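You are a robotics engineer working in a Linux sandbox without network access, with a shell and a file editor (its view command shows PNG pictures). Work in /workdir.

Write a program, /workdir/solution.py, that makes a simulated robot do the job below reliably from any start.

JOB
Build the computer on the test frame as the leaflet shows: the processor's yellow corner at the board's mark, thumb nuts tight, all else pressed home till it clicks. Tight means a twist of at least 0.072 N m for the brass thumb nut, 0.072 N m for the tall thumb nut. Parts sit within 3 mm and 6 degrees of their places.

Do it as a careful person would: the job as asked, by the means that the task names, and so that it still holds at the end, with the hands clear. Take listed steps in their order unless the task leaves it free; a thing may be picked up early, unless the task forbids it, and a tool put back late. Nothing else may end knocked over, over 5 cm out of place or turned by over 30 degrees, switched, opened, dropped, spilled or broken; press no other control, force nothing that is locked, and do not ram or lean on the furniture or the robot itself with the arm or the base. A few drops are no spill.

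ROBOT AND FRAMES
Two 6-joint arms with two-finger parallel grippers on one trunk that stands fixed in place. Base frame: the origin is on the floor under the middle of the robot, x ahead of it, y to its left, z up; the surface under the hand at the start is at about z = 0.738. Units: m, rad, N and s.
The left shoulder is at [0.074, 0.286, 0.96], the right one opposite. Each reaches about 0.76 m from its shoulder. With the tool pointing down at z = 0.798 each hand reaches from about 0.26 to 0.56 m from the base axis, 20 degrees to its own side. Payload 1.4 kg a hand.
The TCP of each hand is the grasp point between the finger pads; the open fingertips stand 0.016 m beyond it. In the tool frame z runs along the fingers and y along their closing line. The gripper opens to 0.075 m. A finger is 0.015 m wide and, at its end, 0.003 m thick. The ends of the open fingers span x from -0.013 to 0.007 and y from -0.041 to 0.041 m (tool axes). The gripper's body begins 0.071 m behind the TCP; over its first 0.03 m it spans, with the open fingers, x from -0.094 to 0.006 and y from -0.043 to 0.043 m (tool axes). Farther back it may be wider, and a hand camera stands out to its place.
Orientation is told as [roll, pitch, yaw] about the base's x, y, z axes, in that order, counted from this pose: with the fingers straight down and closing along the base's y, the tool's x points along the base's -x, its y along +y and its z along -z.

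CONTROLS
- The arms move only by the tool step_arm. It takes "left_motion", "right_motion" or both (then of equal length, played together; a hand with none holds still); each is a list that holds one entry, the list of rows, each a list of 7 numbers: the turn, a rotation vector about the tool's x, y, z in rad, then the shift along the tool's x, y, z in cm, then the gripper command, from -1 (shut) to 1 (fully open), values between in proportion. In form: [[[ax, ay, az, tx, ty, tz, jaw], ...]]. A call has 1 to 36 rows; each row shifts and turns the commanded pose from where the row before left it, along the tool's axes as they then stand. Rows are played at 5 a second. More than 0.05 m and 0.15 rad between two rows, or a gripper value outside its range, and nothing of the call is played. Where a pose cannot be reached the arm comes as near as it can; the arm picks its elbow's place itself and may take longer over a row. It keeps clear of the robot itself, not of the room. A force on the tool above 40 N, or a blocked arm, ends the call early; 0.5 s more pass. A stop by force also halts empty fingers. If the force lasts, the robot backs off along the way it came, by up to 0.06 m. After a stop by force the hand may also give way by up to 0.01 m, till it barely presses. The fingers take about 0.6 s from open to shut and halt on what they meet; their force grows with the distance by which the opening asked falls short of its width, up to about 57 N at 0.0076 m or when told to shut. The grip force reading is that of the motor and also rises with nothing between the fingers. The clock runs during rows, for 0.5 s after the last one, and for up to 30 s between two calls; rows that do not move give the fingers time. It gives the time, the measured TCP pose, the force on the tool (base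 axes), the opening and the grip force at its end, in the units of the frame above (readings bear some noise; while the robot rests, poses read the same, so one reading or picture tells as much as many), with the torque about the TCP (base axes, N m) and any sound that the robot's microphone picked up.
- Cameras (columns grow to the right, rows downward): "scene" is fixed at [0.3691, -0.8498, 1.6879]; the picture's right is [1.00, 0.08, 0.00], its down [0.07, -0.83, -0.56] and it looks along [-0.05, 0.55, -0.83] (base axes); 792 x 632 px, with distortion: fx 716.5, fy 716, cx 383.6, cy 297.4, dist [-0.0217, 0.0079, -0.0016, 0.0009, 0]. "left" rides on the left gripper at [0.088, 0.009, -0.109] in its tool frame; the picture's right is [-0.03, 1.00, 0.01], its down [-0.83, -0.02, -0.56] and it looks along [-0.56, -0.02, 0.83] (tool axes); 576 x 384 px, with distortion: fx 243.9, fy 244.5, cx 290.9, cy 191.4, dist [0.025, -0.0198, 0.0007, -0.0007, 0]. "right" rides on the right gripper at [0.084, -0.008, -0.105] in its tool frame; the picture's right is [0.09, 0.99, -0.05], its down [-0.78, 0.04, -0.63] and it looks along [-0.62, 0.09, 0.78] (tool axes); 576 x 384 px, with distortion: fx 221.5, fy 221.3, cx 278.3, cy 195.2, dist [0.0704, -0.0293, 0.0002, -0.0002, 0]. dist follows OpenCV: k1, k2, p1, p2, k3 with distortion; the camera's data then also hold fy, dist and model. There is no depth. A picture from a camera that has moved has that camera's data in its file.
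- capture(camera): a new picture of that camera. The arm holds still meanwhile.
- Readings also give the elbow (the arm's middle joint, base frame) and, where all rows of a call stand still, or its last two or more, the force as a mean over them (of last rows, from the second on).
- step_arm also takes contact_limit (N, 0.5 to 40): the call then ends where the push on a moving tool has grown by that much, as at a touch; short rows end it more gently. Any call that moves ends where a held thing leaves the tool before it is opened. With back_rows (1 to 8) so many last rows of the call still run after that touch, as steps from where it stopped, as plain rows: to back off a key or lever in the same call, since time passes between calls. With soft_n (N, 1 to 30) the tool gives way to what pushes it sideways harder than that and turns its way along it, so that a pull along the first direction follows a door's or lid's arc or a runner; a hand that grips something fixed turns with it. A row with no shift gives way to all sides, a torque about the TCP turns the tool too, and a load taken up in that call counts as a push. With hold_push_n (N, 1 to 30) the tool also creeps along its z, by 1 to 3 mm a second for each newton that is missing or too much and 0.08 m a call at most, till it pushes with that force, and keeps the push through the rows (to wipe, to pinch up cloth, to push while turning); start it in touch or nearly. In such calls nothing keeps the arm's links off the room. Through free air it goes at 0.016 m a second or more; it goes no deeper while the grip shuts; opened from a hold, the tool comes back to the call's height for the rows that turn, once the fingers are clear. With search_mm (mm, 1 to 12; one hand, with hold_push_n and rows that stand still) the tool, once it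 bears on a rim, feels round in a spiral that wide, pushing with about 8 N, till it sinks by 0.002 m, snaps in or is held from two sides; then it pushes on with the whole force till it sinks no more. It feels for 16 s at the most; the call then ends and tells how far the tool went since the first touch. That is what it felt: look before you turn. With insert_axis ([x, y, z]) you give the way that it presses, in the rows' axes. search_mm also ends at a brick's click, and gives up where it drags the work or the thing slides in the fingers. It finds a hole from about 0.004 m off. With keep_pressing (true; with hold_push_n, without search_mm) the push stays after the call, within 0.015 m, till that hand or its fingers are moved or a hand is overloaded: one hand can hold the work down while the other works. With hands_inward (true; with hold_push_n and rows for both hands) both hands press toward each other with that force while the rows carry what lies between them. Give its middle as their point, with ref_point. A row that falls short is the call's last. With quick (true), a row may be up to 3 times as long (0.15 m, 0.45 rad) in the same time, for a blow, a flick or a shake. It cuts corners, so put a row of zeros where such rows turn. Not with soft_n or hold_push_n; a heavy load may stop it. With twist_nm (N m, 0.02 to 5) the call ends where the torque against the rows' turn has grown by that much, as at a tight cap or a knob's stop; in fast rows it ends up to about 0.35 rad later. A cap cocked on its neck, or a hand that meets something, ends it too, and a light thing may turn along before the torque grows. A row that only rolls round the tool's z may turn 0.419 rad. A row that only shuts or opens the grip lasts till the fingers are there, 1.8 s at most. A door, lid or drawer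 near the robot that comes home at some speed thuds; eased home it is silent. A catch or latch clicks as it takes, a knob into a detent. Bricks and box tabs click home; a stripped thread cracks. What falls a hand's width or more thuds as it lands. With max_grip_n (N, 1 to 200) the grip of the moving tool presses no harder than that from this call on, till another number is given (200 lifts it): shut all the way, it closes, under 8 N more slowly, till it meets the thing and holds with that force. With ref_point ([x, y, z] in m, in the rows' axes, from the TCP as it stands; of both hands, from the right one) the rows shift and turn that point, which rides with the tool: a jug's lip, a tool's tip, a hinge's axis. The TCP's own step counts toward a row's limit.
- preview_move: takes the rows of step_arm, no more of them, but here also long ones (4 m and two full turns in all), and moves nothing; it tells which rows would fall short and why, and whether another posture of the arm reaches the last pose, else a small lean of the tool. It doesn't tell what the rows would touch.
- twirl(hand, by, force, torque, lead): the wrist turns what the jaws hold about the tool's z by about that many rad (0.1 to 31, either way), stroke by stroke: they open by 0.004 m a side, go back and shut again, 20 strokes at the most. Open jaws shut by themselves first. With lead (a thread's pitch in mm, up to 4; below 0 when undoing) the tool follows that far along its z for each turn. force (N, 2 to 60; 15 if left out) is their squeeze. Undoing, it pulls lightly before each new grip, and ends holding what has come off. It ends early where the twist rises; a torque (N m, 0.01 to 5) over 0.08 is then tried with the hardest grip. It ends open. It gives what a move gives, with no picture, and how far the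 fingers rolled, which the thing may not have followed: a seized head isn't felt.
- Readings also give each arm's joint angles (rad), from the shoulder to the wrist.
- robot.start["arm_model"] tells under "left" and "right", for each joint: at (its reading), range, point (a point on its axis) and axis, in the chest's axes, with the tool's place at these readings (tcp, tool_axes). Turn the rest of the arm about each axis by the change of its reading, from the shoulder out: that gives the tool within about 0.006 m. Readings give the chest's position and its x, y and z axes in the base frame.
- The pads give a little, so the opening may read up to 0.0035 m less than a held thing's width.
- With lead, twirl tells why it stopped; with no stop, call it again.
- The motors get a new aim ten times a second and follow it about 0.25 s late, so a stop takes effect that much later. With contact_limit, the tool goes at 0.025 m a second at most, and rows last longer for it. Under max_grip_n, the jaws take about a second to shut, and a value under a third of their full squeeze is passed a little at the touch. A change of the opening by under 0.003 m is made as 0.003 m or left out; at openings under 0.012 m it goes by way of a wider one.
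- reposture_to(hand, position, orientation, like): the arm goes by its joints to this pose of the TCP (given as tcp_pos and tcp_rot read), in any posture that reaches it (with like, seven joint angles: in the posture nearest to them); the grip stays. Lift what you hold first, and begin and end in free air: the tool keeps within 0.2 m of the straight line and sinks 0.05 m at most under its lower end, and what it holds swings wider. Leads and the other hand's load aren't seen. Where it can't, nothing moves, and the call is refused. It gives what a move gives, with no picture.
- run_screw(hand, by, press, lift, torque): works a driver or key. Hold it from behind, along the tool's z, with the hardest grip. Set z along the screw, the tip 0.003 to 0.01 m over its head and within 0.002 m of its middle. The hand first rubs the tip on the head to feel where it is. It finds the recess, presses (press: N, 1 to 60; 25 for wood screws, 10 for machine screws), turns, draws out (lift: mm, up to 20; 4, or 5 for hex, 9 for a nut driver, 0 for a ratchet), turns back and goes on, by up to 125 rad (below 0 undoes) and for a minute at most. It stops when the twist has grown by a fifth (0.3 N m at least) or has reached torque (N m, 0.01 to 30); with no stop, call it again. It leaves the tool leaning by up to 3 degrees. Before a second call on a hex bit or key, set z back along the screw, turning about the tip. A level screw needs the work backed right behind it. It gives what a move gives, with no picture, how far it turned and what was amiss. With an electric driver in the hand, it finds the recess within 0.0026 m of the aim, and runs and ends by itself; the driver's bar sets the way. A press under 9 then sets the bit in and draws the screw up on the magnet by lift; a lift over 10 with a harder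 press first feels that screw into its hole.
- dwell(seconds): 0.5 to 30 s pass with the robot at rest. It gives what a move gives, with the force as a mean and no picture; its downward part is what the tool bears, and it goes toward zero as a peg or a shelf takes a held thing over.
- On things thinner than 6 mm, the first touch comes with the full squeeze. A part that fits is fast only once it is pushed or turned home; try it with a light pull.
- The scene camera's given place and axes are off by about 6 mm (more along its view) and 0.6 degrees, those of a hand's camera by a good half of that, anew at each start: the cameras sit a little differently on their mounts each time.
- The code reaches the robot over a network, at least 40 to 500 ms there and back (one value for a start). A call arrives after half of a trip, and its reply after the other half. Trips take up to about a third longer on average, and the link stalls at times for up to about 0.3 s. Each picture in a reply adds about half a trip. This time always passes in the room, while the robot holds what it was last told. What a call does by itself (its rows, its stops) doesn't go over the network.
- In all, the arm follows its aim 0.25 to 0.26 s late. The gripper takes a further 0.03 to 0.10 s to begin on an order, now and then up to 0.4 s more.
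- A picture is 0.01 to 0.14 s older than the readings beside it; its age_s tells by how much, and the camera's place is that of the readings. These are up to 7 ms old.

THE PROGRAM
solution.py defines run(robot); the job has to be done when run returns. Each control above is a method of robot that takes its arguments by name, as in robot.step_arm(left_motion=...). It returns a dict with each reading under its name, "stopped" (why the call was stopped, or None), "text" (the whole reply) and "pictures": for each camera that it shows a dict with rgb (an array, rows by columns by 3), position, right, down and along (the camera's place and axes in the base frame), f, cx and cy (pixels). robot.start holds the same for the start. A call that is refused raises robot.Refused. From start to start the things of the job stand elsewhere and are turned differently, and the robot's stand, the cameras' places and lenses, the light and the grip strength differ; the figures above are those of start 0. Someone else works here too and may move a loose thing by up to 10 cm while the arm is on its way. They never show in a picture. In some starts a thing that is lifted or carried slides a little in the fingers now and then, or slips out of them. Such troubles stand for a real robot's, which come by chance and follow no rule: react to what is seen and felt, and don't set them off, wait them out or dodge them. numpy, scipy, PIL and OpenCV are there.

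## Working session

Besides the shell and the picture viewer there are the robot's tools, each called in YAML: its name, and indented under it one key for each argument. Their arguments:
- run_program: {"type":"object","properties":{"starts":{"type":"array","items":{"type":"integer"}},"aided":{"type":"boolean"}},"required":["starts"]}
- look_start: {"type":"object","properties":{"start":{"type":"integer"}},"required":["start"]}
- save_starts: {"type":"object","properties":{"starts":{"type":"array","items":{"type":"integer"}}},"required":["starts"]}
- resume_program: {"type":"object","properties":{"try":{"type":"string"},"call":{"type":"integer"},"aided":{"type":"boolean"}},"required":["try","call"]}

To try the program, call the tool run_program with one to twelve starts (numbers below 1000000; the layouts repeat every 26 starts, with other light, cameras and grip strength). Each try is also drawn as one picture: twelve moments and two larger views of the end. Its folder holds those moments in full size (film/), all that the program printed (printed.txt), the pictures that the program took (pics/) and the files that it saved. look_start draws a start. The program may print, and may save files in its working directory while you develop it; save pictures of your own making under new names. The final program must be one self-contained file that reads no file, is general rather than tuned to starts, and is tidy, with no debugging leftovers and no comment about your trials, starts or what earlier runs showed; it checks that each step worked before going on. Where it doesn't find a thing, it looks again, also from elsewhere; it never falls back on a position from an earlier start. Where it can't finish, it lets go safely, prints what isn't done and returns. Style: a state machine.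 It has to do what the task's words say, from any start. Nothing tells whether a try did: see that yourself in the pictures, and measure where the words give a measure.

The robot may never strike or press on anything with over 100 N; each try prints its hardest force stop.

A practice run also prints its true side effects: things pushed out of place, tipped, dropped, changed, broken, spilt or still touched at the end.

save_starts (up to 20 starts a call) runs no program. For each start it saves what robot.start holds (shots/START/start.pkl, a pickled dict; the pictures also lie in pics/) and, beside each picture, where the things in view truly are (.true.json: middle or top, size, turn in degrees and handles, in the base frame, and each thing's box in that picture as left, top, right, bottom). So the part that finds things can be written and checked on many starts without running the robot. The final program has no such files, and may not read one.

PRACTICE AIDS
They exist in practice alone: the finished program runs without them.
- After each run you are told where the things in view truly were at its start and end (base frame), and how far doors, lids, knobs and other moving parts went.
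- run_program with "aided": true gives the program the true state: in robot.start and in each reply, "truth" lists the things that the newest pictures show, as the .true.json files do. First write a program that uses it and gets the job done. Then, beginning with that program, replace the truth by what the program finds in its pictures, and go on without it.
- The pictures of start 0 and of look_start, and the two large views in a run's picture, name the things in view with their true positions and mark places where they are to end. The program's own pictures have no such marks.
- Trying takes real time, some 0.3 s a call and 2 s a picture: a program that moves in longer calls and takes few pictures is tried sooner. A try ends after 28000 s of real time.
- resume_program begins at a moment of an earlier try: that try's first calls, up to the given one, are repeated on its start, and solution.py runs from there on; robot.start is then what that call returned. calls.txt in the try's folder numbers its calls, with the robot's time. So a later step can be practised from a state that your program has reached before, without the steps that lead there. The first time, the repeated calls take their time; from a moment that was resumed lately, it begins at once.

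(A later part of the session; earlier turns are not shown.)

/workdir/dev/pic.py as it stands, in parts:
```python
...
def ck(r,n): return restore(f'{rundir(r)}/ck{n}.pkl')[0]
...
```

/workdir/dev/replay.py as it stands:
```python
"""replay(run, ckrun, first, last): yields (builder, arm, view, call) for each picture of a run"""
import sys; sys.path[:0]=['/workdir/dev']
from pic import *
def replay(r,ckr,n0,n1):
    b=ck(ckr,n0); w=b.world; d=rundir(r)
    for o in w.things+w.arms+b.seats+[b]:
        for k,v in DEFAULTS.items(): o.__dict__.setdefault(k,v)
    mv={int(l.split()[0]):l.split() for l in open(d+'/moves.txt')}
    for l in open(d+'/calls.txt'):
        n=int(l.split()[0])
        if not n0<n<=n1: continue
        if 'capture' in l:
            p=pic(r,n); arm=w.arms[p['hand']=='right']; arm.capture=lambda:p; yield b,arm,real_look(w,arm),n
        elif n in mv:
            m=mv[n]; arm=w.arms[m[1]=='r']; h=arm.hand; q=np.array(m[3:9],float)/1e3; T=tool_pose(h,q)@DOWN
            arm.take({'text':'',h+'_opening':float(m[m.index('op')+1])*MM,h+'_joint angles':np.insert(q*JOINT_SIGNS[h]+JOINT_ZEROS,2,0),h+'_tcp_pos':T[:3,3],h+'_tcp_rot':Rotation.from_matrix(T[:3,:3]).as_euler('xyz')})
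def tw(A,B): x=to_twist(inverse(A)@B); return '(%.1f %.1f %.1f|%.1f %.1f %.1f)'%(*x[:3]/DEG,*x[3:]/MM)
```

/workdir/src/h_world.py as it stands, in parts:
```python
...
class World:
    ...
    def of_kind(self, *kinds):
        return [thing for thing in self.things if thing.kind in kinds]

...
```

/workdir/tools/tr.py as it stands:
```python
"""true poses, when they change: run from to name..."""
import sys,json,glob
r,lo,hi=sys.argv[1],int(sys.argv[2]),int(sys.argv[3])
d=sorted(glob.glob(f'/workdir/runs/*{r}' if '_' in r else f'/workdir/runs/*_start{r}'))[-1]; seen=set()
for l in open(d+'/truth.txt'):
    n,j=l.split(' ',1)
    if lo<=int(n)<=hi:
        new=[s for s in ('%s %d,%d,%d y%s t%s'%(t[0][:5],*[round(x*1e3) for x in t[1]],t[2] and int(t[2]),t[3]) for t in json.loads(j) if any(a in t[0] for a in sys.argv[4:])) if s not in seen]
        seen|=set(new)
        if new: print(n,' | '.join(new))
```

```bash
cd /workdir && cat src/i_motion.py src/g_arm.py
```

```text
# ---------------------------------------------------------------------------------------------
# Keeping clear of things, travelling, and choosing from where to look
# ---------------------------------------------------------------------------------------------

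TRUNK_BLOCKS = np.array([[(-0.1, -0.455, 0.795), (0.186, 0.455, 0.854)], [(-0.1, -0.08, 0.77), (0.18, 0.08, 1.3)],
                         *[(place - (0.06, 0.06, 0.1), place + (0.06, 0.06, 0.04)) for place in SHOULDER.values()]])
FINGER_ROWS = [(14.7, -5.8, 5.3, 1.3, 1.3), (11, -7.5, 5.3, 1.5, 1.5), (5, -10.6, 5.2, 1.9, 1.9), (-1, -15.3, 5, 2.4, 2.4),
               (-8, -20.6, 4.4, 3.3, 3), (-16, -28.5, 3.8, 4.6, 3.8), (-26, -41, 2, 7.8, 5.7), (-39, -57, 0, 12, 8)]
HAND_BLOCKS = np.array([[[-50, -42, -43], [8, 42, 16]], [[-98, -48, -210], [8, 48, -43]], [[8, -25, -140], [110, 25, -92]]]) * MM


def hand_balls(arm, opening):
    """Middles and radii of balls that cover a hand, in the tool's axes."""
    balls = [(x, side * (opening / MM / 2 + y), z, radius) for z, x0, x1, y, radius in FINGER_ROWS
             for x in np.linspace(x0, x1, 5) for side in (-1, 1)]
    balls += [(x, y, z, 15) for x in (-84, -58, -33, -8) for y in (-32, 0, 32) for z in (-60, -88) if y or z < -70]
    balls += [(-44, 0, z, 40) for z in (-120, -155, -190)]
    camera = arm.mount.T[:3, 3] / MM + (6, 0, -8)
    balls += [(*camera, 20), (*(camera - (30, 0, 5)), 12), (*(camera - (60, 0, 10)), 12)]
    return np.array(balls) * MM


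def part_balls(shape):
    """Points all over the underside and the top of a part's bounding box."""
    counts = np.ceil((shape.high - shape.low) / 0.02).astype(int) + 1
    axes = [np.linspace(*span) for span in zip(shape.low, shape.high, counts)]
    return np.array([(*point, 0) for point in itertools.product(*axes)])


class Clutter:
    """The table, what else its chart shows, and sets of blocks, each set with its pose."""

    def __init__(self, level, groups, chart=None):
        self.level, self.groups, self.chart = level, groups, chart

    @classmethod
    def around(cls, world, arm=None, but=()):
        """All that is in the way of an arm; given none, the other hand is left out."""
        groups = [(np.eye(4), TRUNK_BLOCKS)]
        groups += [(thing.T, thing.shape.blocks) for thing in world.known(but) if thing.parent is not arm]
        if arm:
            other = world.other(arm)
            forearm = other.footing().T @ link_poses(other.hand, other.q)[2]
            groups += [(other.T, HAND_BLOCKS + [[-0.02], [0.02]]), (forearm, np.array([[[-0.07, -0.08, -0.05], [0.32, 0.08, 0.13]]]))]
        return cls(world.level, groups, world.chart)

    def gap(self, poses, balls, enough=0.03):
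        """For each pose, the least distance of balls that ride on it from the clutter."""
        middles = apply(poses, balls[:, :3])
        radii = np.broadcast_to(balls[:, 3], middles.shape[:-1])
        gaps = np.minimum(middles[..., 2] - self.level - radii, enough)
        if self.chart:
            gaps = np.minimum(gaps, self.chart.to_strange[self.chart.cells(middles)] - radii)
        for T, blocks in self.groups:
            local = (middles - T[:3, 3]) @ T[:3, :3]
            near = np.maximum(blocks[:, 0].min(0) - local, local - blocks[:, 1].max(0)).max(-1) - radii < gaps
            points, least = local[near], np.inf
            for low, high in blocks if len(points) else ():
                outside = np.maximum(low - points, points - high)
                least = np.minimum(least, norm(np.maximum(outside, 0)) + np.minimum(outside.max(-1), 0))
            gaps[near] = np.minimum(gaps[near], least - radii[near])
        return gaps.min(-1)


def load_balls(world, arm):
    balls, held = hand_balls(arm, arm.opening), world.held_by(arm)
    if held:
        points = part_balls(held.shape)
        balls = np.vstack([balls, np.c_[apply(held.pose.T, points[:, :3]), points[:, 3]]])
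    return balls


def inward(arm, T):
    return unit((SHOULDER[arm.hand] - T[..., :3, 3]) * (1, 1, 0))


def remoteness(T):
    """How far pose(s) lie from the nearer shoulder, seen from above."""
    return np.min([norm(T[..., :2, 3] - place[:2]) for place in SHOULDER.values()], 0)


def lifted(arm, T, height):
    """T raised to a height, and drawn toward the shoulder as far as the arm's reach makes necessary."""
    rise = max(height - T[2, 3], 0)
    for share, back in itertools.product((1, 0.6, 0.3), (0, 0.02, 0.04, 0.07, -0.03)):
        above = shift(share * rise * UP + back * inward(arm, T)) @ T
        if abs(back) <= 0.6 * share * rise and arm.room(above) > 0.015:
            return above
    return arm.nearest(raised(T, rise))


def travel(world, arm, goal):
    """Take the hand to a pose by the lowest way that is clear. An idle hand's command creeps, and is renewed first."""
    if world.other(arm).calls > arm.synced + 40:
        arm.synced = world.other(arm).calls
        arm.resync()
    clutter, balls, start = Clutter.around(world, arm), load_balls(world, arm), arm.T
    ends = clutter.gap(np.array([start, goal]), balls)
    best, best_spare, best_gap, bulge = None, -np.inf, -np.inf, np.clip(2 - abs(np.linspace(-2, 2, 25)), 0, 1)[:, None]
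    for tuck, height in itertools.product((0, 0.07, -0.07, 0.14), world.level + np.array([0, 0.1, 0.14, 0.19, 0.25, 0.32])):
        up, over = lifted(arm, start, height), lifted(arm, goal, height)
        across = arm.pose_at(np.linspace(arm.angles(up), arm.angles(over), 25))
        across = arm.nearest(shift(tuck * bulge * inward(arm, across)) @ across)
        length = norm(np.diff(apply(across, balls[:, :3]), axis=0)).sum(0).max()
        gap = clutter.gap(across, balls).min()
        spare = gap - min(0.025, ends.min() - 0.004 + 0.1 * length)
        if spare > best_spare + 0.001:
            best, best_spare, best_gap = [up, *across[3:-1:3], over] if tuck else [up, over], spare, gap
        if spare >= 0:
            break
    if best_gap < min(0.003, ends.min() - 0.012):
        raise Setback(f"no clear way for the {arm.hand} hand")
    *way, over = best
    eased = arm.pose_at(arm.angles(over) + np.clip(arm.angles(way[-1]) - arm.angles(over), -0.03, 0.03))
    arm.follow([*straight(start, way[0], 0.025), *way, eased, *straight(over, goal, 0.025), goal])


def park(world, arm):
    """Take a hand out of the way, to its own side."""
    outward = np.sign(SHOULDER[arm.hand][1])
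    rest = shift(SHOULDER[arm.hand]) @ turn(2, outward) @ shift((0.22, 0, 0.03)) @ DOWN
    if norm(arm.T[:3, 3] - rest[:3, 3]) > 0.03:
        travel(world, arm, rest)


def make_way(world, arm, goal):
    """Park the other hand if it is anywhere near this one's way to a pose."""
    other = world.other(arm)
    way = arm.pose_at(np.linspace(arm.angles(arm.T), arm.angles(goal), 8))[:, :2, 3]
    reaching = np.linspace(SHOULDER[other.hand], other.T[:3, 3], 8)[:, :2]
    if norm(way[:, None] - reaching).min() < 0.27:
        park(world, other)


def go(world, arm, goal):
    make_way(world, arm, goal)
    travel(world, arm, goal)


def hidden(world, thing, eyes):
    """For each of some places, the share of a thing's corners that other things or the hand that holds it hide."""
    bodies = [(one.shape, one.T) for one in world.known([thing]) if norm(one.middle - thing.middle) < 0.1 + one.shape.radius]
    bodies.append((SHOULDER_BAR, np.eye(4)))
    if isinstance(thing.parent, Arm):
        bodies.append((Shape(finger_solids(thing.parent.opening) + palm_solids(thing.parent.opening)), thing.parent.T))
    corners = apply(raised(thing.T, 0.002), np.array(list(itertools.product(*zip(thing.shape.low, thing.shape.high)))))
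    return np.array([np.mean(np.max([shape.cast(apply(inverse(T), eye[None])[0], (corners - eye) @ T[:3, :3])[0]
                                     for shape, T in bodies], 0) > 1.02) for eye in eyes])


def vantage(world, arm, point, distance, preference, thing=None):
    """The cost of the best pose from which a hand's camera has a point, or a thing there, in view; and that pose.

    preference gives the cost of each direction of view."""
    leans = turn(1, -np.arange(-30, 61, 15) * DEG)[:, None] @ turn(0, np.array([0, -0.4, 0.4]))
    hands = (yaws(24)[:, None] @ leans.reshape(-1, 4, 4) @ DOWN).reshape(-1, 4, 4)
    cameras = hands @ arm.mount.T
    directions = cameras[:, :3, :3] @ unit(np.array([0, -0.33, 1]))
    stretches = np.array([1, 1.2, 1.45, 1.75, 2.1])[:, None]
    poses = shift(point - cameras[:, :3, 3] - distance * stretches[..., None] * directions) @ hands
    angles = arm.angles(poses)
    way = abs(angles - arm.q) @ np.array([0.3, 0.1, 0.1, 0.1, 0.3, 0.1]) + sum(3 * np.exp(-3 * norm(angles - q) ** 2) for q in arm.balked)
    costs = np.where(arm.room(poses) > 0.1, preference(directions) + 2 * (stretches - 1) + way, np.inf).ravel()
    poses, order = poses.reshape(-1, 4, 4), np.argsort(costs)[:np.isfinite(costs).sum()]
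    clutter, balls = Clutter.around(world, arm if thing and thing.parent is world.other(arm) else None), load_balls(world, arm)
    clear = (k for batch in np.array_split(order, len(order) // 50 + 1) for k in batch[clutter.gap(poses[batch], balls) > 0.022])
    clear = list(itertools.islice(clear, 150 if thing else 1))
    if not clear:
        return np.inf, None
    costs = costs[clear] + (4 * hidden(world, thing, (poses[clear] @ arm.mount.T)[:, :3, 3]) if thing else 0)
    return costs.min(), poses[clear[costs.argmin()]]


# ---------------------------------------------------------------------------------------------
# One arm: where it truly is, and how to move it against its friction
# ---------------------------------------------------------------------------------------------

FULL_OPENING = 0.075
ROW_SHIFT, ROW_TURN, ROWS_PER_CALL = 0.045, 0.135, 36
JOINT_SIGNS = {"left": np.array([-1, 1, 1, 1, 1, 1]), "right": np.array([1, 1, 1, 1, -1, -1])}
JOINT_ZEROS = np.array([0, 0, 1, 1, 1, 0]) * np.pi / 2
BIAS_LIMITS = np.array([4, 16, 18, 20, 15, 8]) * 1e-3
JOINT_LEAD, TOOL_LEAD = 0.45, 0.62  # rad by which a command may lead before the robot takes the arm for blocked
POSE_NOISE = (1.3, 0.16)  # of the tool's turn (rad) and place (m), for each radian of noise in the joint angles
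GREY_PATCH = np.array([(6, y, z) for y in range(-30, 31, 2) for z in range(-85, -74, 2)]) * MM


class Setback(Exception):
    """A step did not work out and has to be tried again."""


def camera_pose(picture):
    u, _, v = np.linalg.svd(np.c_[picture["right"], picture["down"], picture["along"]])
    return pose(u @ v, picture["position"])


class Arm:
    """q holds the angles that the motors read. All poses passed in or out are true ones."""

    UNFORESEEN = np.array([1.6, 0.7, 0.8, 1.1, 1.0, 0.8]) * 1e-3

    def __init__(self, robot, hand, belief, trunk):
        self.robot, self.hand, self.trunk = robot, hand, trunk
        self.base = UnknownPose(belief, inverse(trunk.T) @ shift(SHOULDER[hand]), spread((0.3, 0.3, 0.05), 2))
        self.mount = UnknownPose(belief, np.eye(4), spread(0.4, 4.0))
        self.offsets = Unknown(belief, np.zeros(6), [0.015, 0.015, 0.015, 0.035, 0.035, 0.035])
        self.sag = Unknown(belief, np.array([0, 0.8, 0.8, 5, 3, 0]) * 1e-3, np.array([0, 0.4, 0.5, 2, 3, 0]) * 1e-3)
        self.lash = Unknown(belief, np.array([2.8, 1.2, 0.1, 0.3, 0.8, 0.8]) * 1e-3, 0.5e-3)
        self.unforeseen = Unknown(belief, np.zeros(6), self.UNFORESEEN)
        self.side, self.bias, self.effort, self.band_gain = np.zeros(6), np.zeros(6), np.zeros(6), np.ones(6)
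        self.q, self.heard, self.jaws, self.squeeze = None, "", FULL_OPENING, 200
        self.weight, self.load_middle, self.calls, self.synced, self.balked = 0.0, np.zeros(3), 0, 0, []
        self.take(robot.start)
        self.command, self.stopped = self.read_pose(), False
        picture = self.capture()
        self.mount.T = inverse(self.command) @ camera_pose(picture)
        view = View(picture, 1, None)
        grey = view.rgb[view.cells(view.project(apply(inverse(self.mount.T), GREY_PATCH)))].mean(0)
        self.tint = (grey / grey.mean()) ** 0.9
        self.woods = [View(picture, self.tint, None).wood]

    def read_pose(self):
        axes = Rotation.from_euler("xyz", self.reply[self.hand + "_tcp_rot"]).as_matrix()
        return pose(axes, self.reply[self.hand + "_tcp_pos"]) @ DOWN

    def take(self, reply):
        """Note a reply. Its coarse joint angles are refined by its tool pose."""
        self.reply, self.opening = reply, reply[self.hand + "_opening"]
        self.heard += reply["text"]
        q = (np.delete(reply[self.hand + "_joint angles"], 2) - JOINT_ZEROS) * JOINT_SIGNS[self.hand]
        J, miss = jacobian(self.hand, q), to_twist(inverse(tool_pose(self.hand, q)) @ self.read_pose())
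        q = q + J.T @ np.linalg.solve(J @ J.T + np.diag(np.repeat(POSE_NOISE, 3) ** 2), miss)
        if self.q is not None:
            moved = q - self.q
            self.side = np.clip(self.side + moved / 0.004, -1, 1)
            self.fade(np.exp(-abs(moved) / np.array([0.02, 0.15, 0.15, 0.15, 0.15, 0.15]) - 0.05))
        self.q = q

    def fade(self, kept):
        """Keep only these shares of the errors that belong to one posture."""
        self.unforeseen.value *= kept
        self.unforeseen.derive(kept[:, None] * self.unforeseen.J)
        self.unforeseen.loosen(np.diag((1 - kept ** 2) * self.UNFORESEEN ** 2))

    def capture(self):
        reply = self.robot.capture(camera=self.hand)
        self.heard += reply["text"]
        return reply["pictures"][self.hand]

    def errors(self, q, side):
        """True angles less read ones."""
        load = gravity_torques(self.hand, q) - self.effort
        return self.offsets.value + self.sag.value * load - self.lash.value * side + self.unforeseen.value

    def footing(self):
        return self.trunk.placed() @ self.base.placed() @ shift(-SHOULDER[self.hand])

    def placed(self):
        true = self.q + self.errors(self.q, self.side)
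        J = (self.offsets.J + (gravity_torques(self.hand, self.q) - self.effort)[:, None] * self.sag.J
             - self.side[:, None] * self.lash.J + self.unforeseen.J)
        return self.footing() @ Placed(tool_pose(self.hand, true), jacobian(self.hand, true) @ J)

    @property
    def T(self):
        return self.pose_at(self.q + self.errors(self.q, self.side))

    def camera(self):
        return self.placed() @ self.mount.placed()

    def pose_at(self, angles):
        return self.footing().T @ tool_pose(self.hand, angles)

    def angles(self, T):
        return joints_for(self.hand, inverse(self.footing().T) @ T)[0]

    def room(self, T):
        """The room (rad) that is left to the arm's limits at pose(s) T."""
        q, room = joints_for(self.hand, inverse(self.footing().T) @ T)
        q = q - self.offsets.value
        return np.minimum(room, np.minimum(q - LOWEST, HIGHEST - q).min(-1))

    def nearest(self, T):
        """Pose(s) as close to T as the arm's limits allow."""
        return self.pose_at(np.clip(self.angles(T), LOWEST + self.offsets.value + 0.02, HIGHEST + self.offsets.value - 0.02))

    def unswung(self, T, point):
        """T tipped a little about a point, so that the first joint, which has much play, need not move."""
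        def tipped(angle):
            return shift(point) @ from_twist(np.r_[angle * outward, 0, 0, 0]) @ shift(-point) @ T

        outward, swing = unit((point - SHOULDER[self.hand]) * (1, 1, 0)), self.angles(T)[0]
        angle = 0.01 * (self.angles(self.T)[0] - swing) / (self.angles(tipped(0.01))[0] - swing)
        return tipped(angle) if abs(angle) < 0.025 else T

    def nodded(self, T, heights):
        """T raised by the second joint alone, which leaves the others at rest."""
        reach = norm((T[:3, 3] - SHOULDER[self.hand])[:2])
        return self.pose_at(self.angles(T) - np.outer(heights, np.eye(6)[1]) / reach)

    def band(self, q):
        """How far the command has to lead a joint to keep it sliding."""
        load = abs(gravity_torques(self.hand, q) - self.effort)
        return self.band_gain * (np.array([3.8, 2, 1, 6.5, 7, 6.5]) + np.array([0, 1.1, 1, 1, 1, 0]) * load) * 1e-3

    def efforts(self, T, force=0 * UP, lever=0 * UP):
        """Joint torques with which the tool at T bears its load, and pushes with a force at the end of a lever."""
        moment = np.cross(lever, force) + np.cross(T[:3, :3] @ self.load_middle, self.weight * UP)
        return jacobian(self.hand, self.angles(T)).T @ (np.array([moment, force + self.weight * UP]) @ T[:3, :3]).ravel()

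    def strength(self, T, point):
        """How hard the tool at T can push down at a point."""
        lead, q = (self.efforts(T, -UP, point - T[:3, 3]) - self.efforts(T)) / STIFFNESS, self.angles(T) - self.offsets.value
        room = np.clip(np.where(lead > 0, HIGHEST - q, q - LOWEST) - 0.02, 0, JOINT_LEAD)
        return min(*room / np.maximum(abs(lead), 1e-6), TOOL_LEAD / norm(jacobian(self.hand, q)[:3] @ lead))

    def lead(self):
        return joints_for(self.hand, self.command)[0] - self.q

    def send(self, commands, quick=False):
        """Play rows that take the commanded pose through these joint angles."""
        aims, last = [], joints_for(self.hand, self.command)[0]
        for q in np.clip(commands, LOWEST + 0.005, HIGHEST - 0.005):
            for count in itertools.count(1):
                poses = tool_pose(self.hand, np.linspace(last, q, count + 1))
                steps = to_twist(inverse(poses[:-1]) @ poses[1:])
                if norm(steps[:, :3]).max() < ROW_TURN * (3 if quick else 1) and norm(steps[:, 3:]).max() < ROW_SHIFT:
                    break
            aims += list(poses[1:])
            last = q
        for first in range(0, len(aims), ROWS_PER_CALL):
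            rows = []
            for aim in aims[first:first + ROWS_PER_CALL]:
                step = to_twist(inverse(self.command) @ aim)
                step = np.r_[step[:3].round(3), step[3:].round(4)]
                self.command = self.command @ from_twist(step)
                rows.append([*step[:3].tolist(), *(step[3:] * 100).tolist(), 2 * self.jaws / FULL_OPENING - 1])
            self.calls += 1
            self.take(self.robot.step_arm(**{self.hand + "_motion": [rows]}, max_grip_n=self.squeeze, quick=quick))
            if self.reply["stopped"] or "out of reach" in self.reply["text"]:
                why = self.reply["stopped"] or "out of reach"
                self.command, self.effort, self.stopped = tool_pose(self.hand, self.q), np.zeros(6), True
                raise Setback(f"the {self.hand} arm was stopped: {why}")

    def resync(self):
        """Make sure of the commanded pose after the robot has moved it by itself."""
        here = tool_pose(self.hand, self.q)
        self.take(self.robot.reposture_to(
            hand=self.hand, position=here[:3, 3].tolist(),
            orientation=Rotation.from_matrix((here @ DOWN)[:3, :3]).as_euler("xyz").tolist(),
            like=np.insert(self.q * JOINT_SIGNS[self.hand] + JOINT_ZEROS, 2, 0).tolist()))
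        self.command, self.stopped = here, False

    def course(self, poses, force=0 * UP):
        """Commands that lead the joints through poses; the angles to be read at the end; and how far each joint will
        have gone by then since it last turned back."""
        self.effort = self.efforts(self.T, force)
        last, side = self.q + self.errors(self.q, self.side), self.side
        strain = np.clip((self.lead() - self.bias - self.effort / STIFFNESS) / self.band(self.q), -1, 1)
        commands, travel = [], np.zeros(6)
        for T, true in zip(poses, self.angles(np.array(poses))):
            step, last, self.effort = true - last, true, self.efforts(T, force)
            travel = np.where(step * travel < 0, 0, travel) + step
            strain, side = (np.clip(state + step / 0.0015, -1, 1) for state in (strain, side))
            q = true - self.errors(true, side)
            strain[0] *= abs(travel[0]) > 0.0005
            commands.append(q + self.bias + self.band(q) * strain + self.effort / STIFFNESS)
        return commands, q, travel

    def follow(self, poses, free=True, quick=False):
        """Go through poses, one a row. In free air, learn from what is left of the way."""
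        commands, q, travel = self.course(poses)
        self.send(commands, quick)
        if free:
            miss = np.clip(q - self.q, -0.02, 0.02) * (abs(travel) > 0.003)
            self.bias = np.clip(self.bias + 0.3 * miss, -BIAS_LIMITS, BIAS_LIMITS)
            lagging = np.clip(miss * np.sign(travel) / self.band(q), -1, 1) * (abs(travel) > 0.01)
            self.band_gain = np.clip(self.band_gain + 0.05 * lagging, 0.5, 1.8)

    def line(self, T, step=0.015, free=True):
        self.follow(straight(self.T, T, step), free)

    def settle(self, T, aside, above, tries=6):
        """Correct until the tool rests at T, within so many millimetres."""
        for _ in range(tries):
            here = self.T
            miss = (here[:3, 3] - T[:3, 3]) / (aside, aside, above)
            if norm(miss) < MM and norm(to_twist(inverse(here) @ T)[:3]) < 0.012:
                return
            self.follow([T])

    def exert(self, T, force, point, before=()):
        """Push with a force at a point, about a pose that is reached through some others."""
        commands, true = self.course(before)[0] if len(before) else [], self.angles(T)
        self.effort = self.efforts(T, force, point - T[:3, 3])
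        yielding = np.clip(3 * np.linalg.solve(jacobian(self.hand, true), np.r_[0, 0, 0, unit(force) @ T[:3, :3]]), -1, 1)
        self.send([*commands, true - self.errors(true, self.side) + self.bias + self.band(true) * yielding + self.effort / STIFFNESS])

    def haul(self, T, force):
        """Go straight to T, pushing with a force all the way."""
        self.send(self.course(straight(self.T, T, 0.005), force)[0])

    def relax(self):
        """Take the strain out of the joints, so that a jolt does not move them."""
        self.effort = np.zeros(6)
        self.send([self.q + self.bias])

    def grip(self, opening, squeeze=200):
        self.jaws, self.squeeze = float(np.clip(opening, 0, FULL_OPENING)), squeeze
        self.weight *= not opening
        self.send([self.q + self.lead()])
```

```bash
cd /workdir && cat tools/log.py | head -30; python3 tools/log.py 334 1760 1960 | cut -c1-220 | head -90
```

```text
"""log.py start [from_call [to_call]] : condensed log, looks on one line"""
import sys,glob,re
d=sorted(glob.glob(f'/workdir/runs/*{sys.argv[1]}' if '_' in sys.argv[1] else f'/workdir/runs/*_start{sys.argv[1]}'))[-1]; lo=int(sys.argv[2]) if len(sys.argv)>2 else 0; hi=int(sys.argv[3]) if len(sys.argv)>3 else 1e9
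skip=sys.argv[4] if len(sys.argv)>4 else '^$'
n=0; out=d[9:]
for l in open(d+'/printed.txt'):
    l=re.sub(' +',' ',l.strip()).replace('[ ','[').replace(' ]',']').replace('. ',' ').replace('.]',']')
    m=re.match(r'[@#](\d+)',l)
    if m: n=int(m[1])
    if not l or not lo<=n<=hi or re.search(' (CHOOSE|PLAN)',l) or re.search(skip,l): continue
    out+=(' ' if l[0]=='#' else '\n')+l.replace('; ',',').replace(' q',':').replace(' s','/') if l[0]=='#' else '\n'+l
print(out)
runs/060_start334 #1762 r fan g:78/3 #1764 r fan g:67/3
held [-0.7 0 -0.7] cinf
@1764 t2576 real2989 SET_DOWN fan guard #1767 r mainb:69/6,slott:65/1,netwo -,fan g:67/5 #1774 r fan g:83/0
@1774 t2594 real3001 TAKE fan guard 0.3 L20[0,0,8]= #1777 l mainb -,netwo:52/2,slott:57/8,fan g:78/3 #1782 l fan g:79/2 #1787 l fan g:78/2 #1794 l fan g:78/1 #1796 l fan g:61/21
held [0.1 -0.7 1.3] cinf
@1796 t2621 real3018 INSERT fan guard #1798 l mainb:63/13,heat:57/3,cooli:58/1,test:83/7,fan g:70/42 #1800 l mainb:63/2,heat:57/1,cooli:54/0,test:83/5,fan g:72/1 #1803 l mainb:66/18,heat:57/2,cooli:57/0,test:84/5,fan g:7
peck 0.0 0.0 [10.9 0.6 0.6 -0.6 0.2 1.7]
press 9.0 [-0.3 -0.2 -0.2] [-0.5, 0.1, 9.0]
press 15.0 [0.3 -0.3 -0.2] [5.9, -1.0, 15.1]
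!! 1808 ['heard: snap']
press 20.0 [-0.4 -1 -1.5] [-0.3, 1.0, 18.5]
@1814 t2643 real3052 CHECK fan guard
@1814 t2643 real3052 FIND memory module
found [627 -164 765] up [-0 0 1] w0.52 c604 #1820 r memor NO:19/76 #1822 r memor - #1824 r memor -
drag
slide L 0.0 8.0 [18.2 22.6 17.6] inf 2.1 4.4
@1824 t2666 real3074 SLIDE mainboard #1827 l mainb:65/53 #1832 l mainb:67/110 #1837 l mainb:67/216
slide: the jaws stopped at 0.0 mm on the mainboard
@1844 t2693 real3122 RECOVER mainboard #1849 l mainb:61/4 #1852 r memor NO:20/43 #1854 r memor - #1856 r memor -
drag
slide L -20.0 7.6 [-1.5 3.9 9.8] inf 2.4 3.7
@1856 t2715 real3140 SLIDE mainboard #1858 l mainb:69/11 #1863 l mainb:66/6 #1868 l mainb:68/1 #1875 l mainb:70/1 #1880 l mainb:69/3 #1882 r memor NO:17/6 #1884 r memor - #1886 r memor -
drag
slide L -20.0 7.6 [-1.7 3.9 11.5] inf 2.4 3.7
@1886 t2756 real3189 SLIDE mainboard #1888 l mainb:66/15 #1893 l mainb:68/8 #1898 l mainb:67/2 #1905 l mainb:70/2 #1910 l mainb:68/3 #1912 r memor NO:19/17 #1914 r memor - #1916 r memor -
drag
slide L -20.0 7.6 [-1.7 -6 26.2] inf 2.4 3.7
@1916 t2794 real3235 SLIDE mainboard #1918 l mainb:66/9 #1923 l mainb:66/4 #1928 l mainb:68/7 #1932 l mainb:69/2 #1937 l mainb:69/4 #1940 r memor NO:18/60 #1942 r memor - #1944 r memor -
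drag
slide L -20.0 7.6 [-0.8 -0.1 11.6] inf 2.4 3.7
@1944 t2830 real3279 SLIDE mainboard #1946 l mainb:67/4 #1950 l mainb:69/1 #1955 l mainb:67/5
```

```bash
cd /workdir && python3 tools/log.py 347 2240 2300 | cut -c1-260 | head -50; sed -n '2283,2292p' runs/060_start347/calls.txt | cut -c1-250
```

```text
runs/060_start347 #2242 l mainb:52/1,netwo:79/10 #2244 l netwo:77/4 #2246 l netwo:71/4 #2249 l netwo:71/1 #2251 l netwo:71/1
held [-0.2 0.1 0.1] c7115
@2251 t3686 real5693 HAND_OVER network card #2253 l netwo:66/1 #2255 r netwo:79/3 #2257 r netwo:75/2 #2260 r netwo:76/2 #2262 r netwo:74/0 #2267 r netwo:69/5 #2268 l netwo:68/4
@2268 t3712 real5716 INSERT network card
insert: no clear way for the left hand
@2269 t3714 real5717 RECOVER network card
!! 2271 ['left hand out of reach, approached as far as the arm can: row 1 (row 1: the arm would meet the other arm; short by 0.007 m and 0.0 rad)']
recover: the left arm was stopped: out of reach
@2271 t3716 real5718 RECOVER network card
!! 2273 ['left hand out of reach, approached as far as the arm can: row 1 (row 1: the arm would meet the other arm; short by 0.007 m and 0.0 rad)']
recover: the left arm was stopped: out of reach
@2273 t3718 real5720 RECOVER network card
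!! 2275 ['left hand out of reach, approached as far as the arm can: row 1 (row 1: the arm would meet the other arm; short by 0.007 m and 0.0 rad)']
recover: the left arm was stopped: out of reach
@2275 t3720 real5721 RECOVER network card
!! 2277 ['left hand out of reach, approached as far as the arm can: row 1 (row 1: the arm would meet the other arm; short by 0.007 m and 0.0 rad)']
recover: the left arm was stopped: out of reach
@2277 t3722 real5723 RECOVER network card
!! 2279 ['left hand out of reach, approached as far as the arm can: row 1 (row 1: the arm would meet the other arm; short by 0.007 m and 0.0 rad)']
recover: the left arm was stopped: out of reach
@2279 t3724 real5724 RECOVER network card
!! 2281 ['left hand out of reach, approached as far as the arm can: row 1 (row 1: the arm would meet the other arm; short by 0.007 m and 0.0 rad)']
recover: the left arm was stopped: out of reach
@2281 t3726 real5726 RECOVER network card
!! 2283 ['left hand out of reach, approached as far as the arm can: row 1 (row 1: the arm would meet the other arm; short by 0.007 m and 0.0 rad)']
recover: the left arm was stopped: out of reach
@2283 t3728 real5727 RECOVER network card
!! 2285 ['left hand out of reach, approached as far as the arm can: row 1 (row 1: the arm would meet the other arm; short by 0.007 m and 0.0 rad)']
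recover: the left arm was stopped: out of reach
@2285 t3730 real5729 RECOVER network card
!! 2287 ['left hand out of reach, approached as far as the arm can: row 1 (row 1: the arm would meet the other arm; short by 0.007 m and 0.0 rad)']
recover: the left arm was stopped: out of reach
@2287 t3732 real5730 RECOVER network card
!! 2289 ['left hand out of reach, approached as far as the arm can: row 1 (row 1: the arm would meet the other arm; short by 0.007 m and 0.0 rad)']
recover: the left arm was stopped: out of reach
@2289 t3734 real5731 RECOVER network card
!! 2291 ['left hand out of reach, approached as far as the arm can: row 1 (row 1: the arm would meet the other arm; short by 0.007 m and 0.0 rad)']
recover: the left arm was stopped: out of reach
@2291 t3736 real5733 RECOVER network card
!! 2293 ['left hand out of reach, approached as far as the arm can: row 1 (row 1: the arm would meet the other arm; short by 0.007 m and 0.0 rad)']
finish: the left arm was stopped: out of reach
finish: no clear way for the left hand
Not fitted: network card
END @2295 t3741 real5737
2283 3728.1 s step_arm
2284 3729.1 s step_arm
2285 3730.1 s step_arm
2286 3731.1 s step_arm
2287 3732.1 s step_arm
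2288 3733.2 s step_arm
2289 3734.2 s step_arm
2290 3735.2 s step_arm
2291 3736.2 s step_arm
2292 3737.2 s step_arm
```

```bash
cd /workdir && cat dev/pic.py | head -40; cat dev/why.py; python3 tools/tr.py 060_start334 0 1830 memory slotted USB stick | tail -20; grep -n "found\|lodge" runs/060_start334/printed.txt | head -40 | cut -c1-150
```

```text
import sys; sys.path[:0]=['/workdir/dev','/workdir/tools']
import json,glob
import run as R
from run import *
def rundir(r): return sorted(glob.glob(f'/workdir/runs/*{r}' if '_' in str(r) else f'/workdir/runs/*_start{r}'))[-1]
def pic(r,call):
    d=rundir(r); caps=[int(l.split()[0]) for l in open(d+'/calls.txt') if 'capture' in l]; k=caps.index(call)+1
    fs=sorted((f for f in glob.glob(f'{d}/pics/*.png') if '/000_' not in f),key=lambda f:int(os.path.basename(f).split('_')[0])); f=fs[k-1-(len(caps)-len(fs))]
    p=json.load(open(f[:-4]+'.json')); p['rgb']=cv2.imread(f)[:,:,::-1]; p['hand']=f[:-4].split('_')[-1]; return p
def ck(r,n): return restore(f'{rundir(r)}/ck{n}.pkl')[0]
def opening(r,call,hand):
    o=None
    for l in open(rundir(r)+'/moves.txt'):
        w=l.split()
        if int(w[0])<call and w[1]==hand[0]: o=float(w[w.index('op')+1])*MM
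    return o
import sys; sys.path[:0]=['/workdir/dev']
from replay import *
def why_travel(w,arm,goal):
    clutter, balls, start = Clutter.around(w, arm), load_balls(w, arm), arm.T
    print('ends',clutter.gap(np.array([start, goal]), balls),start[:3,3],goal[:3,3],arm.angles(start).round(2),arm.angles(goal).round(2),'other',w.other(arm).T[:3,3])
    bulge=np.clip(2 - abs(np.linspace(-2, 2, 25)), 0, 1)[:, None]; names=['trunk']+[t.kind.name for t in w.known() if t.parent is not arm]+['hand','arm']
    for tuck, height in itertools.product((0, 0.14), w.level + np.array([0, 0.14])):
        up, over = lifted(arm, start, height), lifted(arm, goal, height)
        across = arm.pose_at(np.linspace(arm.angles(up), arm.angles(over), 25))
        across = arm.nearest(shift(tuck * bulge * inward(arm, across)) @ across)
        g=clutter.gap(across, balls); k=g.argmin()
        print(tuck,round(height,2),k,round(g[k]*1e3),'chart',round(Clutter(-9,[],w.chart).gap(across[k],balls)*1e3),[(names[i],round(x*1e3)) for i,G in enumerate(clutter.groups) for x in [Clutter(-9,[G]).gap(across[k],balls)] if x<.02])
def chart_im(w,s=3):
    c=w.chart; im=np.zeros((*c.SHAPE,3),np.uint8); im[c.to_edge>0]=(90,150,190); im[c.to_strange<0]=(0,0,255)
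    for t in w.known(): cv2.circle(im,tuple(int(x) for x in c.cells(t.middle)[::-1]),1,(255,255,255) if t.kind is not TRAY else (255,0,0),-1)
    return cv2.resize(im[20:130,30:190][::-1,::-1],None,fx=s,fy=s,interpolation=0)
def why_route(w,t,T):
    r=Route(w,t,T); G=r.grips; H=(T@t.kind.turns)[:,None]@G.tools; c=G.by_reach(H)
    print('taking',r.taking.min(1),'ending',r.ending.min(1),'by reach',c.min((0,2)),'places',len(r.places),'r',remoteness(T),'leg',r.first_leg() and t.note)
    names=['trunk']+[o.kind.name for o in w.known([t])]
    for p,a,g in np.argwhere(np.isfinite(c))[np.argsort(c[np.isfinite(c)])][:6]:
        gr=G.grasps[g]; balls=hand_balls(w.arms[a],gape(w,gr))
        print('LR'[a],round(gr.lean/DEG),gr.point*1e3,gr.width,'%.1f take %.1f'%(c[p,a,g],r.taking[a,g]),'chart',round(Clutter(-9,[],w.chart).gap(H[p,g],balls)*1e3),[(names[i],round(x*1e3,1)) for i,GG in enumerate(G.clutter.groups) for x in [float(Clutter(-9,[GG]).gap(H[p,g],balls))] if x<.002])
1 memor 633,-174,763 y101 t3 | memor 662,-168,763 y-79 t1
40 yello 599,-233,768 y89 t0
18:   found [550. 416. 762.] up [0. 0. 1.] w0.56 cinf
49:   found [504. 262. 754.] up [ 1. -0.  0.] w0.62 c340
121:   found [308. 311. 754.] up [1. 0. 0.] w0.57 c372
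173:   found [334. 339. 754.] up [ 1.  0. -0.] w0.63 c346
267:   found [ 523. -304.  754.] up [ 1. -0.  0.] w0.57 c291
278:   found [ 524. -304.  753.] up [ 1. -0.  0.] w0.58 c301
429:   found [363. 161. 753.] up [1. 0. 0.] w0.63 c509
469:   found [ 536. -160.  753.] up [1. 0. 0.] w0.62 c556
628:   found [ 627. -164.  765.] up [-0.  0.  1.] w0.52 c604
```

```bash
cd /workdir && ls runs/060_start334/ | grep ck | tr '\n' ' ' | cut -c1-600; cat > /tmp/a.py <<'E'
import sys; sys.path[:0]=['/workdir/dev']
from pic import *
for n in (1814,1824):
    b=ck('060_start334',n); w=b.world
    for t in w.of_kind(TRAY,MEMORY,STICK):
        print(n,t.kind.name,t.found and (t.middle*1e3).round(), t.found and np.degrees(np.arctan2(t.T[1,0],t.T[0,0])).round(), t.parent and getattr(getattr(t.parent,'kind',None),'name',t.parent), t.certainty, None if t.hint is None else (t.hint[:3,3]*1e3).round())
E
python3 /tmp/a.py; sed -n 1,20p runs/060_start334/printed.txt | cut -c1-160; cat src/k_finding.py
```

```text
ck.txt ck108.pkl ck1116.pkl ck1122.pkl ck1123.pkl ck1147.pkl ck1148.pkl ck1150.pkl ck1152.pkl ck1166.pkl ck117.pkl ck1176.pkl ck1192.pkl ck1193.pkl ck1210.pkl ck1227.pkl ck1243.pkl ck1268.pkl ck1272.pkl ck1276.pkl ck1289.pkl ck1301.pkl ck1302.pkl ck134.pkl ck1409.pkl ck1410.pkl ck1415.pkl ck1432.pkl ck1442.pkl ck146.pkl ck1460.pkl ck147.pkl ck1483.pkl ck1484.pkl ck151.pkl ck1596.pkl ck1602.pkl ck1603.pkl ck1627.pkl ck1633.pkl ck1634.pkl ck1665.pkl ck1666.pkl ck1683.pkl ck1695.pkl ck170.pkl ck1708.pkl ck1736.pkl ck1750.pkl ck1764.pkl ck1774.pkl ck1796.pkl ck180.pkl ck1814.pkl ck1818.pkl ck1824.
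1814 slotted stand [ 621. -166.  753.] -78.0 <core.UnknownPose object at 0x7fddb68860f0> 504.0928045824934 None
1814 memory module False False None -0.0 None
1814 memory module False False None -0.0 None
1814 boot stick [ 592. -225.  770.] 89.0 slotted stand inf None
1824 slotted stand [ 621. -166.  753.] -78.0 <core.UnknownPose object at 0x7fddb61f3540> 504.0928045824934 None
1824 memory module [ 627. -164.  765.] 102.0 slotted stand 603.5704141322917 [ 621. -166.  747.]
1824 memory module [ 640. -163.  750.] 101.0 <core.UnknownPose object at 0x7fddb61f3540> 0.10183710069208018 [ 621. -166.  747.]
1824 boot stick [ 592. -225.  770.] 89.0 slotted stand inf None
@2 t0 real1 SURVEY  
   scale 0.928 missing ['memory module', 'memory module']
@70 t143 real217 CHOOSE  
@70 t143 real217 PLAN mainboard 
@70 t143 real226 TAKE mainboard 9.2 L0[0,74,21]_L-20[0,-36,6]=
     #72 l test  -; mainb q73 s3
     #74 l mainb q72 s3
     #76 l mainb q72 s1
     #83 l mainb q73 s2
     #85 l mainb q71 s1
   held [ 0.  -0.1 -1.3] cinf
@85 t184 real248 SET_DOWN mainboard 
   !! 86 ['stopped in row 4 (left hand): the held thing left the tool; the commanded pose is now the measured one']
set_down: the left arm was stopped: stopped in row 4 (left hand): the held thing left the tool; the commanded pose is now the measured one
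@86 t185 real249 RECOVER mainboard 
     #91 l test  q77 s28
@91 t190 real252 FIND mainboard 
   found [550. 416. 762.] up [0. 0. 1.] w0.56 cinf
@95 t200 real260 CHOOSE  
@95 t200 real260 PLAN mainboard 


# ---------------------------------------------------------------------------------------------
# Finding the parts and the free table
# ---------------------------------------------------------------------------------------------

class Sighting:
    """A place in a view that looks like a part of some kind, lying in the pose `rest`."""

    def __init__(self, world, view, kind, rest, wobble):
        self.view, self.rest, self.wobble = view, rest, wobble
        shape, others, eye = kind.shape.scaled(world.size), world.bodies(view), inverse(view.arm.camera().T)
        self.place, step = apply(rest, shape.middle[None])[0], shape.radius / MM / 8 + 1
        self.extent = np.cov(apply(rest, shape.corners).T)
        doubt = play(rest, shift(self.place), (2 + wobble, 2 + wobble, 6), (step, step, 4))
        pixels = step * MM * view.focal[0] / norm((eye @ rest)[:3, 3])
        self.fit = Fit(view, shape, eye @ rest, doubt, others, [reach for reach in (20, 10, 5) if reach < 2.5 * pixels] + [3, 2])
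        self.colour = colour_match(view, shape, self.fit.pose, others) if self.fit.quality > 0.3 else 0
        self.score = self.fit.quality * self.colour * min(self.fit.length / 50, 1) ** 0.5


def spot(world, view, things, strayed):
    """The likeliest sightings of parts of one kind. One that has strayed may lie in any way, off its holder,
    or askew on top of other things."""
    def resting(level, rests, bases):
        open_pixels = view.uncovered(world.bodies(view, bases))
        ground = view.wooden(view.features) | (open_pixels > view.uncovered(world.bodies(view)))
        return likely_poses(view, view.arm.camera().T, kind, world.size, rests, level, open_pixels, ground)

    kind, count = things[0].kind, len(things) + 1
    for thing in things:
        if thing.hint is not None and apply(thing.hint, thing.shape.corners)[:, 2].min() > world.level + 0.015:
            yield Sighting(world, view, kind, thing.hint, 8)
    holders, all_rests = world.of_kind(TRAY, CARRIER), range(len(kind.rests))
    for perch, rests in ({kind.perch: range(kind.usual_rests)} | ({0.0: all_rests} if strayed else {})).items():
        for rest in itertools.islice(resting(world.level + perch * world.size, rests, holders), count * len(rests)):
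            yield Sighting(world, view, kind, rest, kind.wobble)
    for base in (one for one in world.known() if strayed and one.kind.deck and one.shape.radius > kind.shape.radius):
        poses = resting(base.T[2, 3] + base.kind.deck * world.size, all_rests, [base])
        above = (rest for rest in poses if (abs(apply(inverse(base.T) @ rest, kind.shape.middle[None])) < base.shape.high)[0, :2].all())
        for rest in itertools.islice(above, len(all_rests)):
            yield Sighting(world, view, kind, rest, 10)


def strongest_group(world, sightings):
    """The sightings that agree on the likeliest pose, the best first; their weight; and those of other places."""
    places, extents = np.array([s.place for s in sightings]), np.array([s.extent.ravel() for s in sightings])
    doubts = np.array([np.trace(world.belief.covariance(world.seen_from(s.view, world.belief.certain(s.rest)).J)[3:, 3:])
                       for s in sightings])
    together = norm(places[:, None] - places) < 0.008 + 2 * np.sqrt(doubts[:, None] + doubts)
    alike = together & (norm(extents[:, None] - extents) < 0.5 * norm(extents)) & (abs(places[:, None, 2] - places[:, 2]) < 0.003)
    weights = alike @ np.array([sighting.score ** 2 for sighting in sightings])
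    group = sorted(itertools.compress(sightings, alike[weights.argmax()]), key=lambda sighting: -sighting.score)
    return group, np.sqrt(weights.max()), list(itertools.compress(sightings, ~together[weights.argmax()]))


def adopt(world, thing, group):
    """Take a group of sightings for a thing. Yields views with fits that agree on the thing's axes."""
    thing.attach(world.table, world.table.placed() @ (inverse(world.table.T) @ group[0].rest))
    tilt = thing.wobble = group[0].wobble
    thing.pose.loosen(thing.play(shift(thing.middle), (tilt, tilt, 20), (60, 60, 0.4 + tilt / 5)))
    thing.evidence[:] = 0
    labels = (thing.lookalikes[:, None] @ thing.kind.turns).reshape(-1, 4, 4)
    for sighting in group:
        view, angles = sighting.view, norm(to_twist(inverse(thing.T) @ sighting.rest @ labels)[:, :3])
        fit = Fit(view, thing.shape, sighting.fit.pose @ labels[angles.argmin()], thing.play(shift(thing.middle), 2, 4),
                  world.bodies(view, [thing]))
        if angles.min() < 0.4 and fit.quality > 0.35:
            yield view, thing, fit


def confirm(world, thing, views):
    """Settle which way round a newly found thing lies. Returns views with fits that bear it out; none if most deny it."""
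    for settled in (False, True):
        seen, denials = [], 0
        for view in views:
            doubt, others = thing.play(shift(thing.middle), 1.5, 3), world.bodies(view, [thing])
            fit = Fit(view, thing.shape, inverse(view.arm.camera().T) @ thing.T, doubt, others)
            if fit.length > 15 and fit.quality > 0.4:
                seen.append((view, thing, fit if settled else world.tell_apart(view, thing, fit, doubt, others)))
            denials += fit.length > 40 and fit.quality < 0.25
    return seen if len(seen) > denials else []


def sightings_of(world, views, things, strayed=False):
    return [sighting for view in views for sighting in spot(world, view, things, strayed) if sighting.score > 0.1]


def whereabouts(world, views, kind):
    """Roughly where pictures most surely show a part of some kind. None if they show none."""
    sightings = sightings_of(world, views, world.of_kind(kind))
    group, weight, _ = strongest_group(world, sightings) if sightings else ([], 0, [])
    return group[0].place if weight > 0.2 else None


def discover(world, views, wanted, strayed=False, near=None):
    """Look in pictures for those of some things that are missing, and learn the arms' errors on the way."""
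    def measure():
        for view, thing, fit in fits:
            seen = world.seen_from(view, thing.placed())
            fit.resize(thing.shape)
            J, miss, information = world.reading(seen, fit)
            yield J, miss, blunted(information, play(seen.T, np.eye(4), 0.2, 1))

    missing = {kind: [thing for thing in wanted if thing.kind is kind and not thing.parent] for kind in KIT}
    spotted = {kind: [one for one in sightings_of(world, views, things, strayed) if near is None or norm(one.place - near) < 0.13]
               for kind, things in missing.items() if things}
    fits, found = [], []
    for kind, sightings in spotted.items():
        for thing in missing[kind]:
            group, weight, sightings = strongest_group(world, sightings) if sightings else ([], 0, [])
            thing.weight = weight  #DBG
            if weight > 0.2:
                found.append(thing)
                fits += adopt(world, thing, group)
        kind.next = strongest_group(world, sightings)[1] if sightings else 0  #DBG
    world.belief.adjust(measure)
    fits = []
    for thing in found:
        confirmed = confirm(world, thing, views)
        fits += confirmed
        thing.parent = thing.parent if confirmed else None
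    world.belief.P = world.belief.adjust(measure)
    for thing in found:
        if thing.kind is PROCESSOR and thing.parent and thing.T[2, 3] > world.level + 0.006:
            world.of_kind(CARRIER)[0].attach(world.table, thing.placed() @ world.sized((0, 0, -11.2)))
    lodge(world, world.of_kind(TRAY)[0])


def slot_in(tray, module):
    """Each long slot of the stand takes just one module. One in the outer slot tells which way round the stand is."""
    along, across = module.pose.T[:2, 3]
    module.pose.T = shift((-along, 0, 0)) @ module.pose.T
    module.evidence *= abs(along) < 0.006
    if sum(rider.kind is MEMORY and abs(rider.pose.T[1, 3] - across) < 0.015 for rider in tray.riders()) > 1:
        module.lose()
    elif abs(across) > 0.031:
        tray.relabel(tray.lookalikes[int(across < 0)])
        tray.evidence[1] = -300


def lodge(world, tray):
    """Parts that stand on the slotted stand move with it."""
    for thing in world.of_kind(MEMORY, STICK):
        if tray.found and thing.parent is world.table and angle_from_up(thing.T[:3, 2]) < 0.3:
            if (abs((inverse(tray.T) @ thing.T)[:2, 3]) < tray.shape.high[:2] + 0.008).all():
                thing.attach(tray, covariance=spread((1.5, 0.1, 1), (2, 2, 0.1)), seated=True)
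                if thing.kind is MEMORY and abs(thing.pose.T[0, 0]) > 0.98:
                    slot_in(tray, thing)


class Chart:
    """Map of the table top: how far each place is from its edge, and from anything large that is not a part."""

    CELL, CORNER, SHAPE = 0.01, np.array([-0.2, -1.1]), (160, 220)

    def __init__(self, world, views):
        places = np.argwhere(np.ones(self.SHAPE)) * self.CELL + self.CORNER
        looks, votes = np.zeros((2, *self.SHAPE))
        for view in views:
            seen = apply(inverse(view.arm.camera().T), np.c_[places, np.full(len(places), world.level)])
            cells = view.cells(view.project(seen).reshape(*self.SHAPE, 2))
            shown = view.uncovered(world.bodies(view))[cells]
            looks += shown
            votes += shown * view.wooden(view.features[cells])
        wood = np.uint8(votes > 0.3 * looks)
        _, pieces, sizes, _ = cv2.connectedComponentsWithStats(cv2.erode(wood, np.ones((3, 3))))
        largest = np.argwhere(pieces == 1 + sizes[1:, cv2.CC_STAT_AREA].argmax())
        parts = np.transpose(self.cells(np.array([thing.middle for thing in world.known()])))
        top = cv2.fillConvexPoly(np.zeros_like(wood), cv2.convexHull(np.int32(np.vstack([largest, parts])[:, ::-1])), 1)
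        strange = cv2.morphologyEx(top * (1 - wood) * (looks > 0), cv2.MORPH_OPEN, cv2.getStructuringElement(cv2.MORPH_ELLIPSE, (7, 7)))
        strange = cv2.dilate(strange, np.ones((5, 5))) * (1 - wood) * (looks > 0)
        self.to_edge, self.to_strange = ((cv2.distanceTransform(mask, cv2.DIST_L2, 5) - 0.5) * self.CELL for mask in (top, 1 - strange))

    def cells(self, points):
        whole = np.clip((points[..., :2] - self.CORNER) / self.CELL + 0.5, 0, np.array(self.SHAPE) - 1).astype(int)
        return whole[..., 0], whole[..., 1]
```

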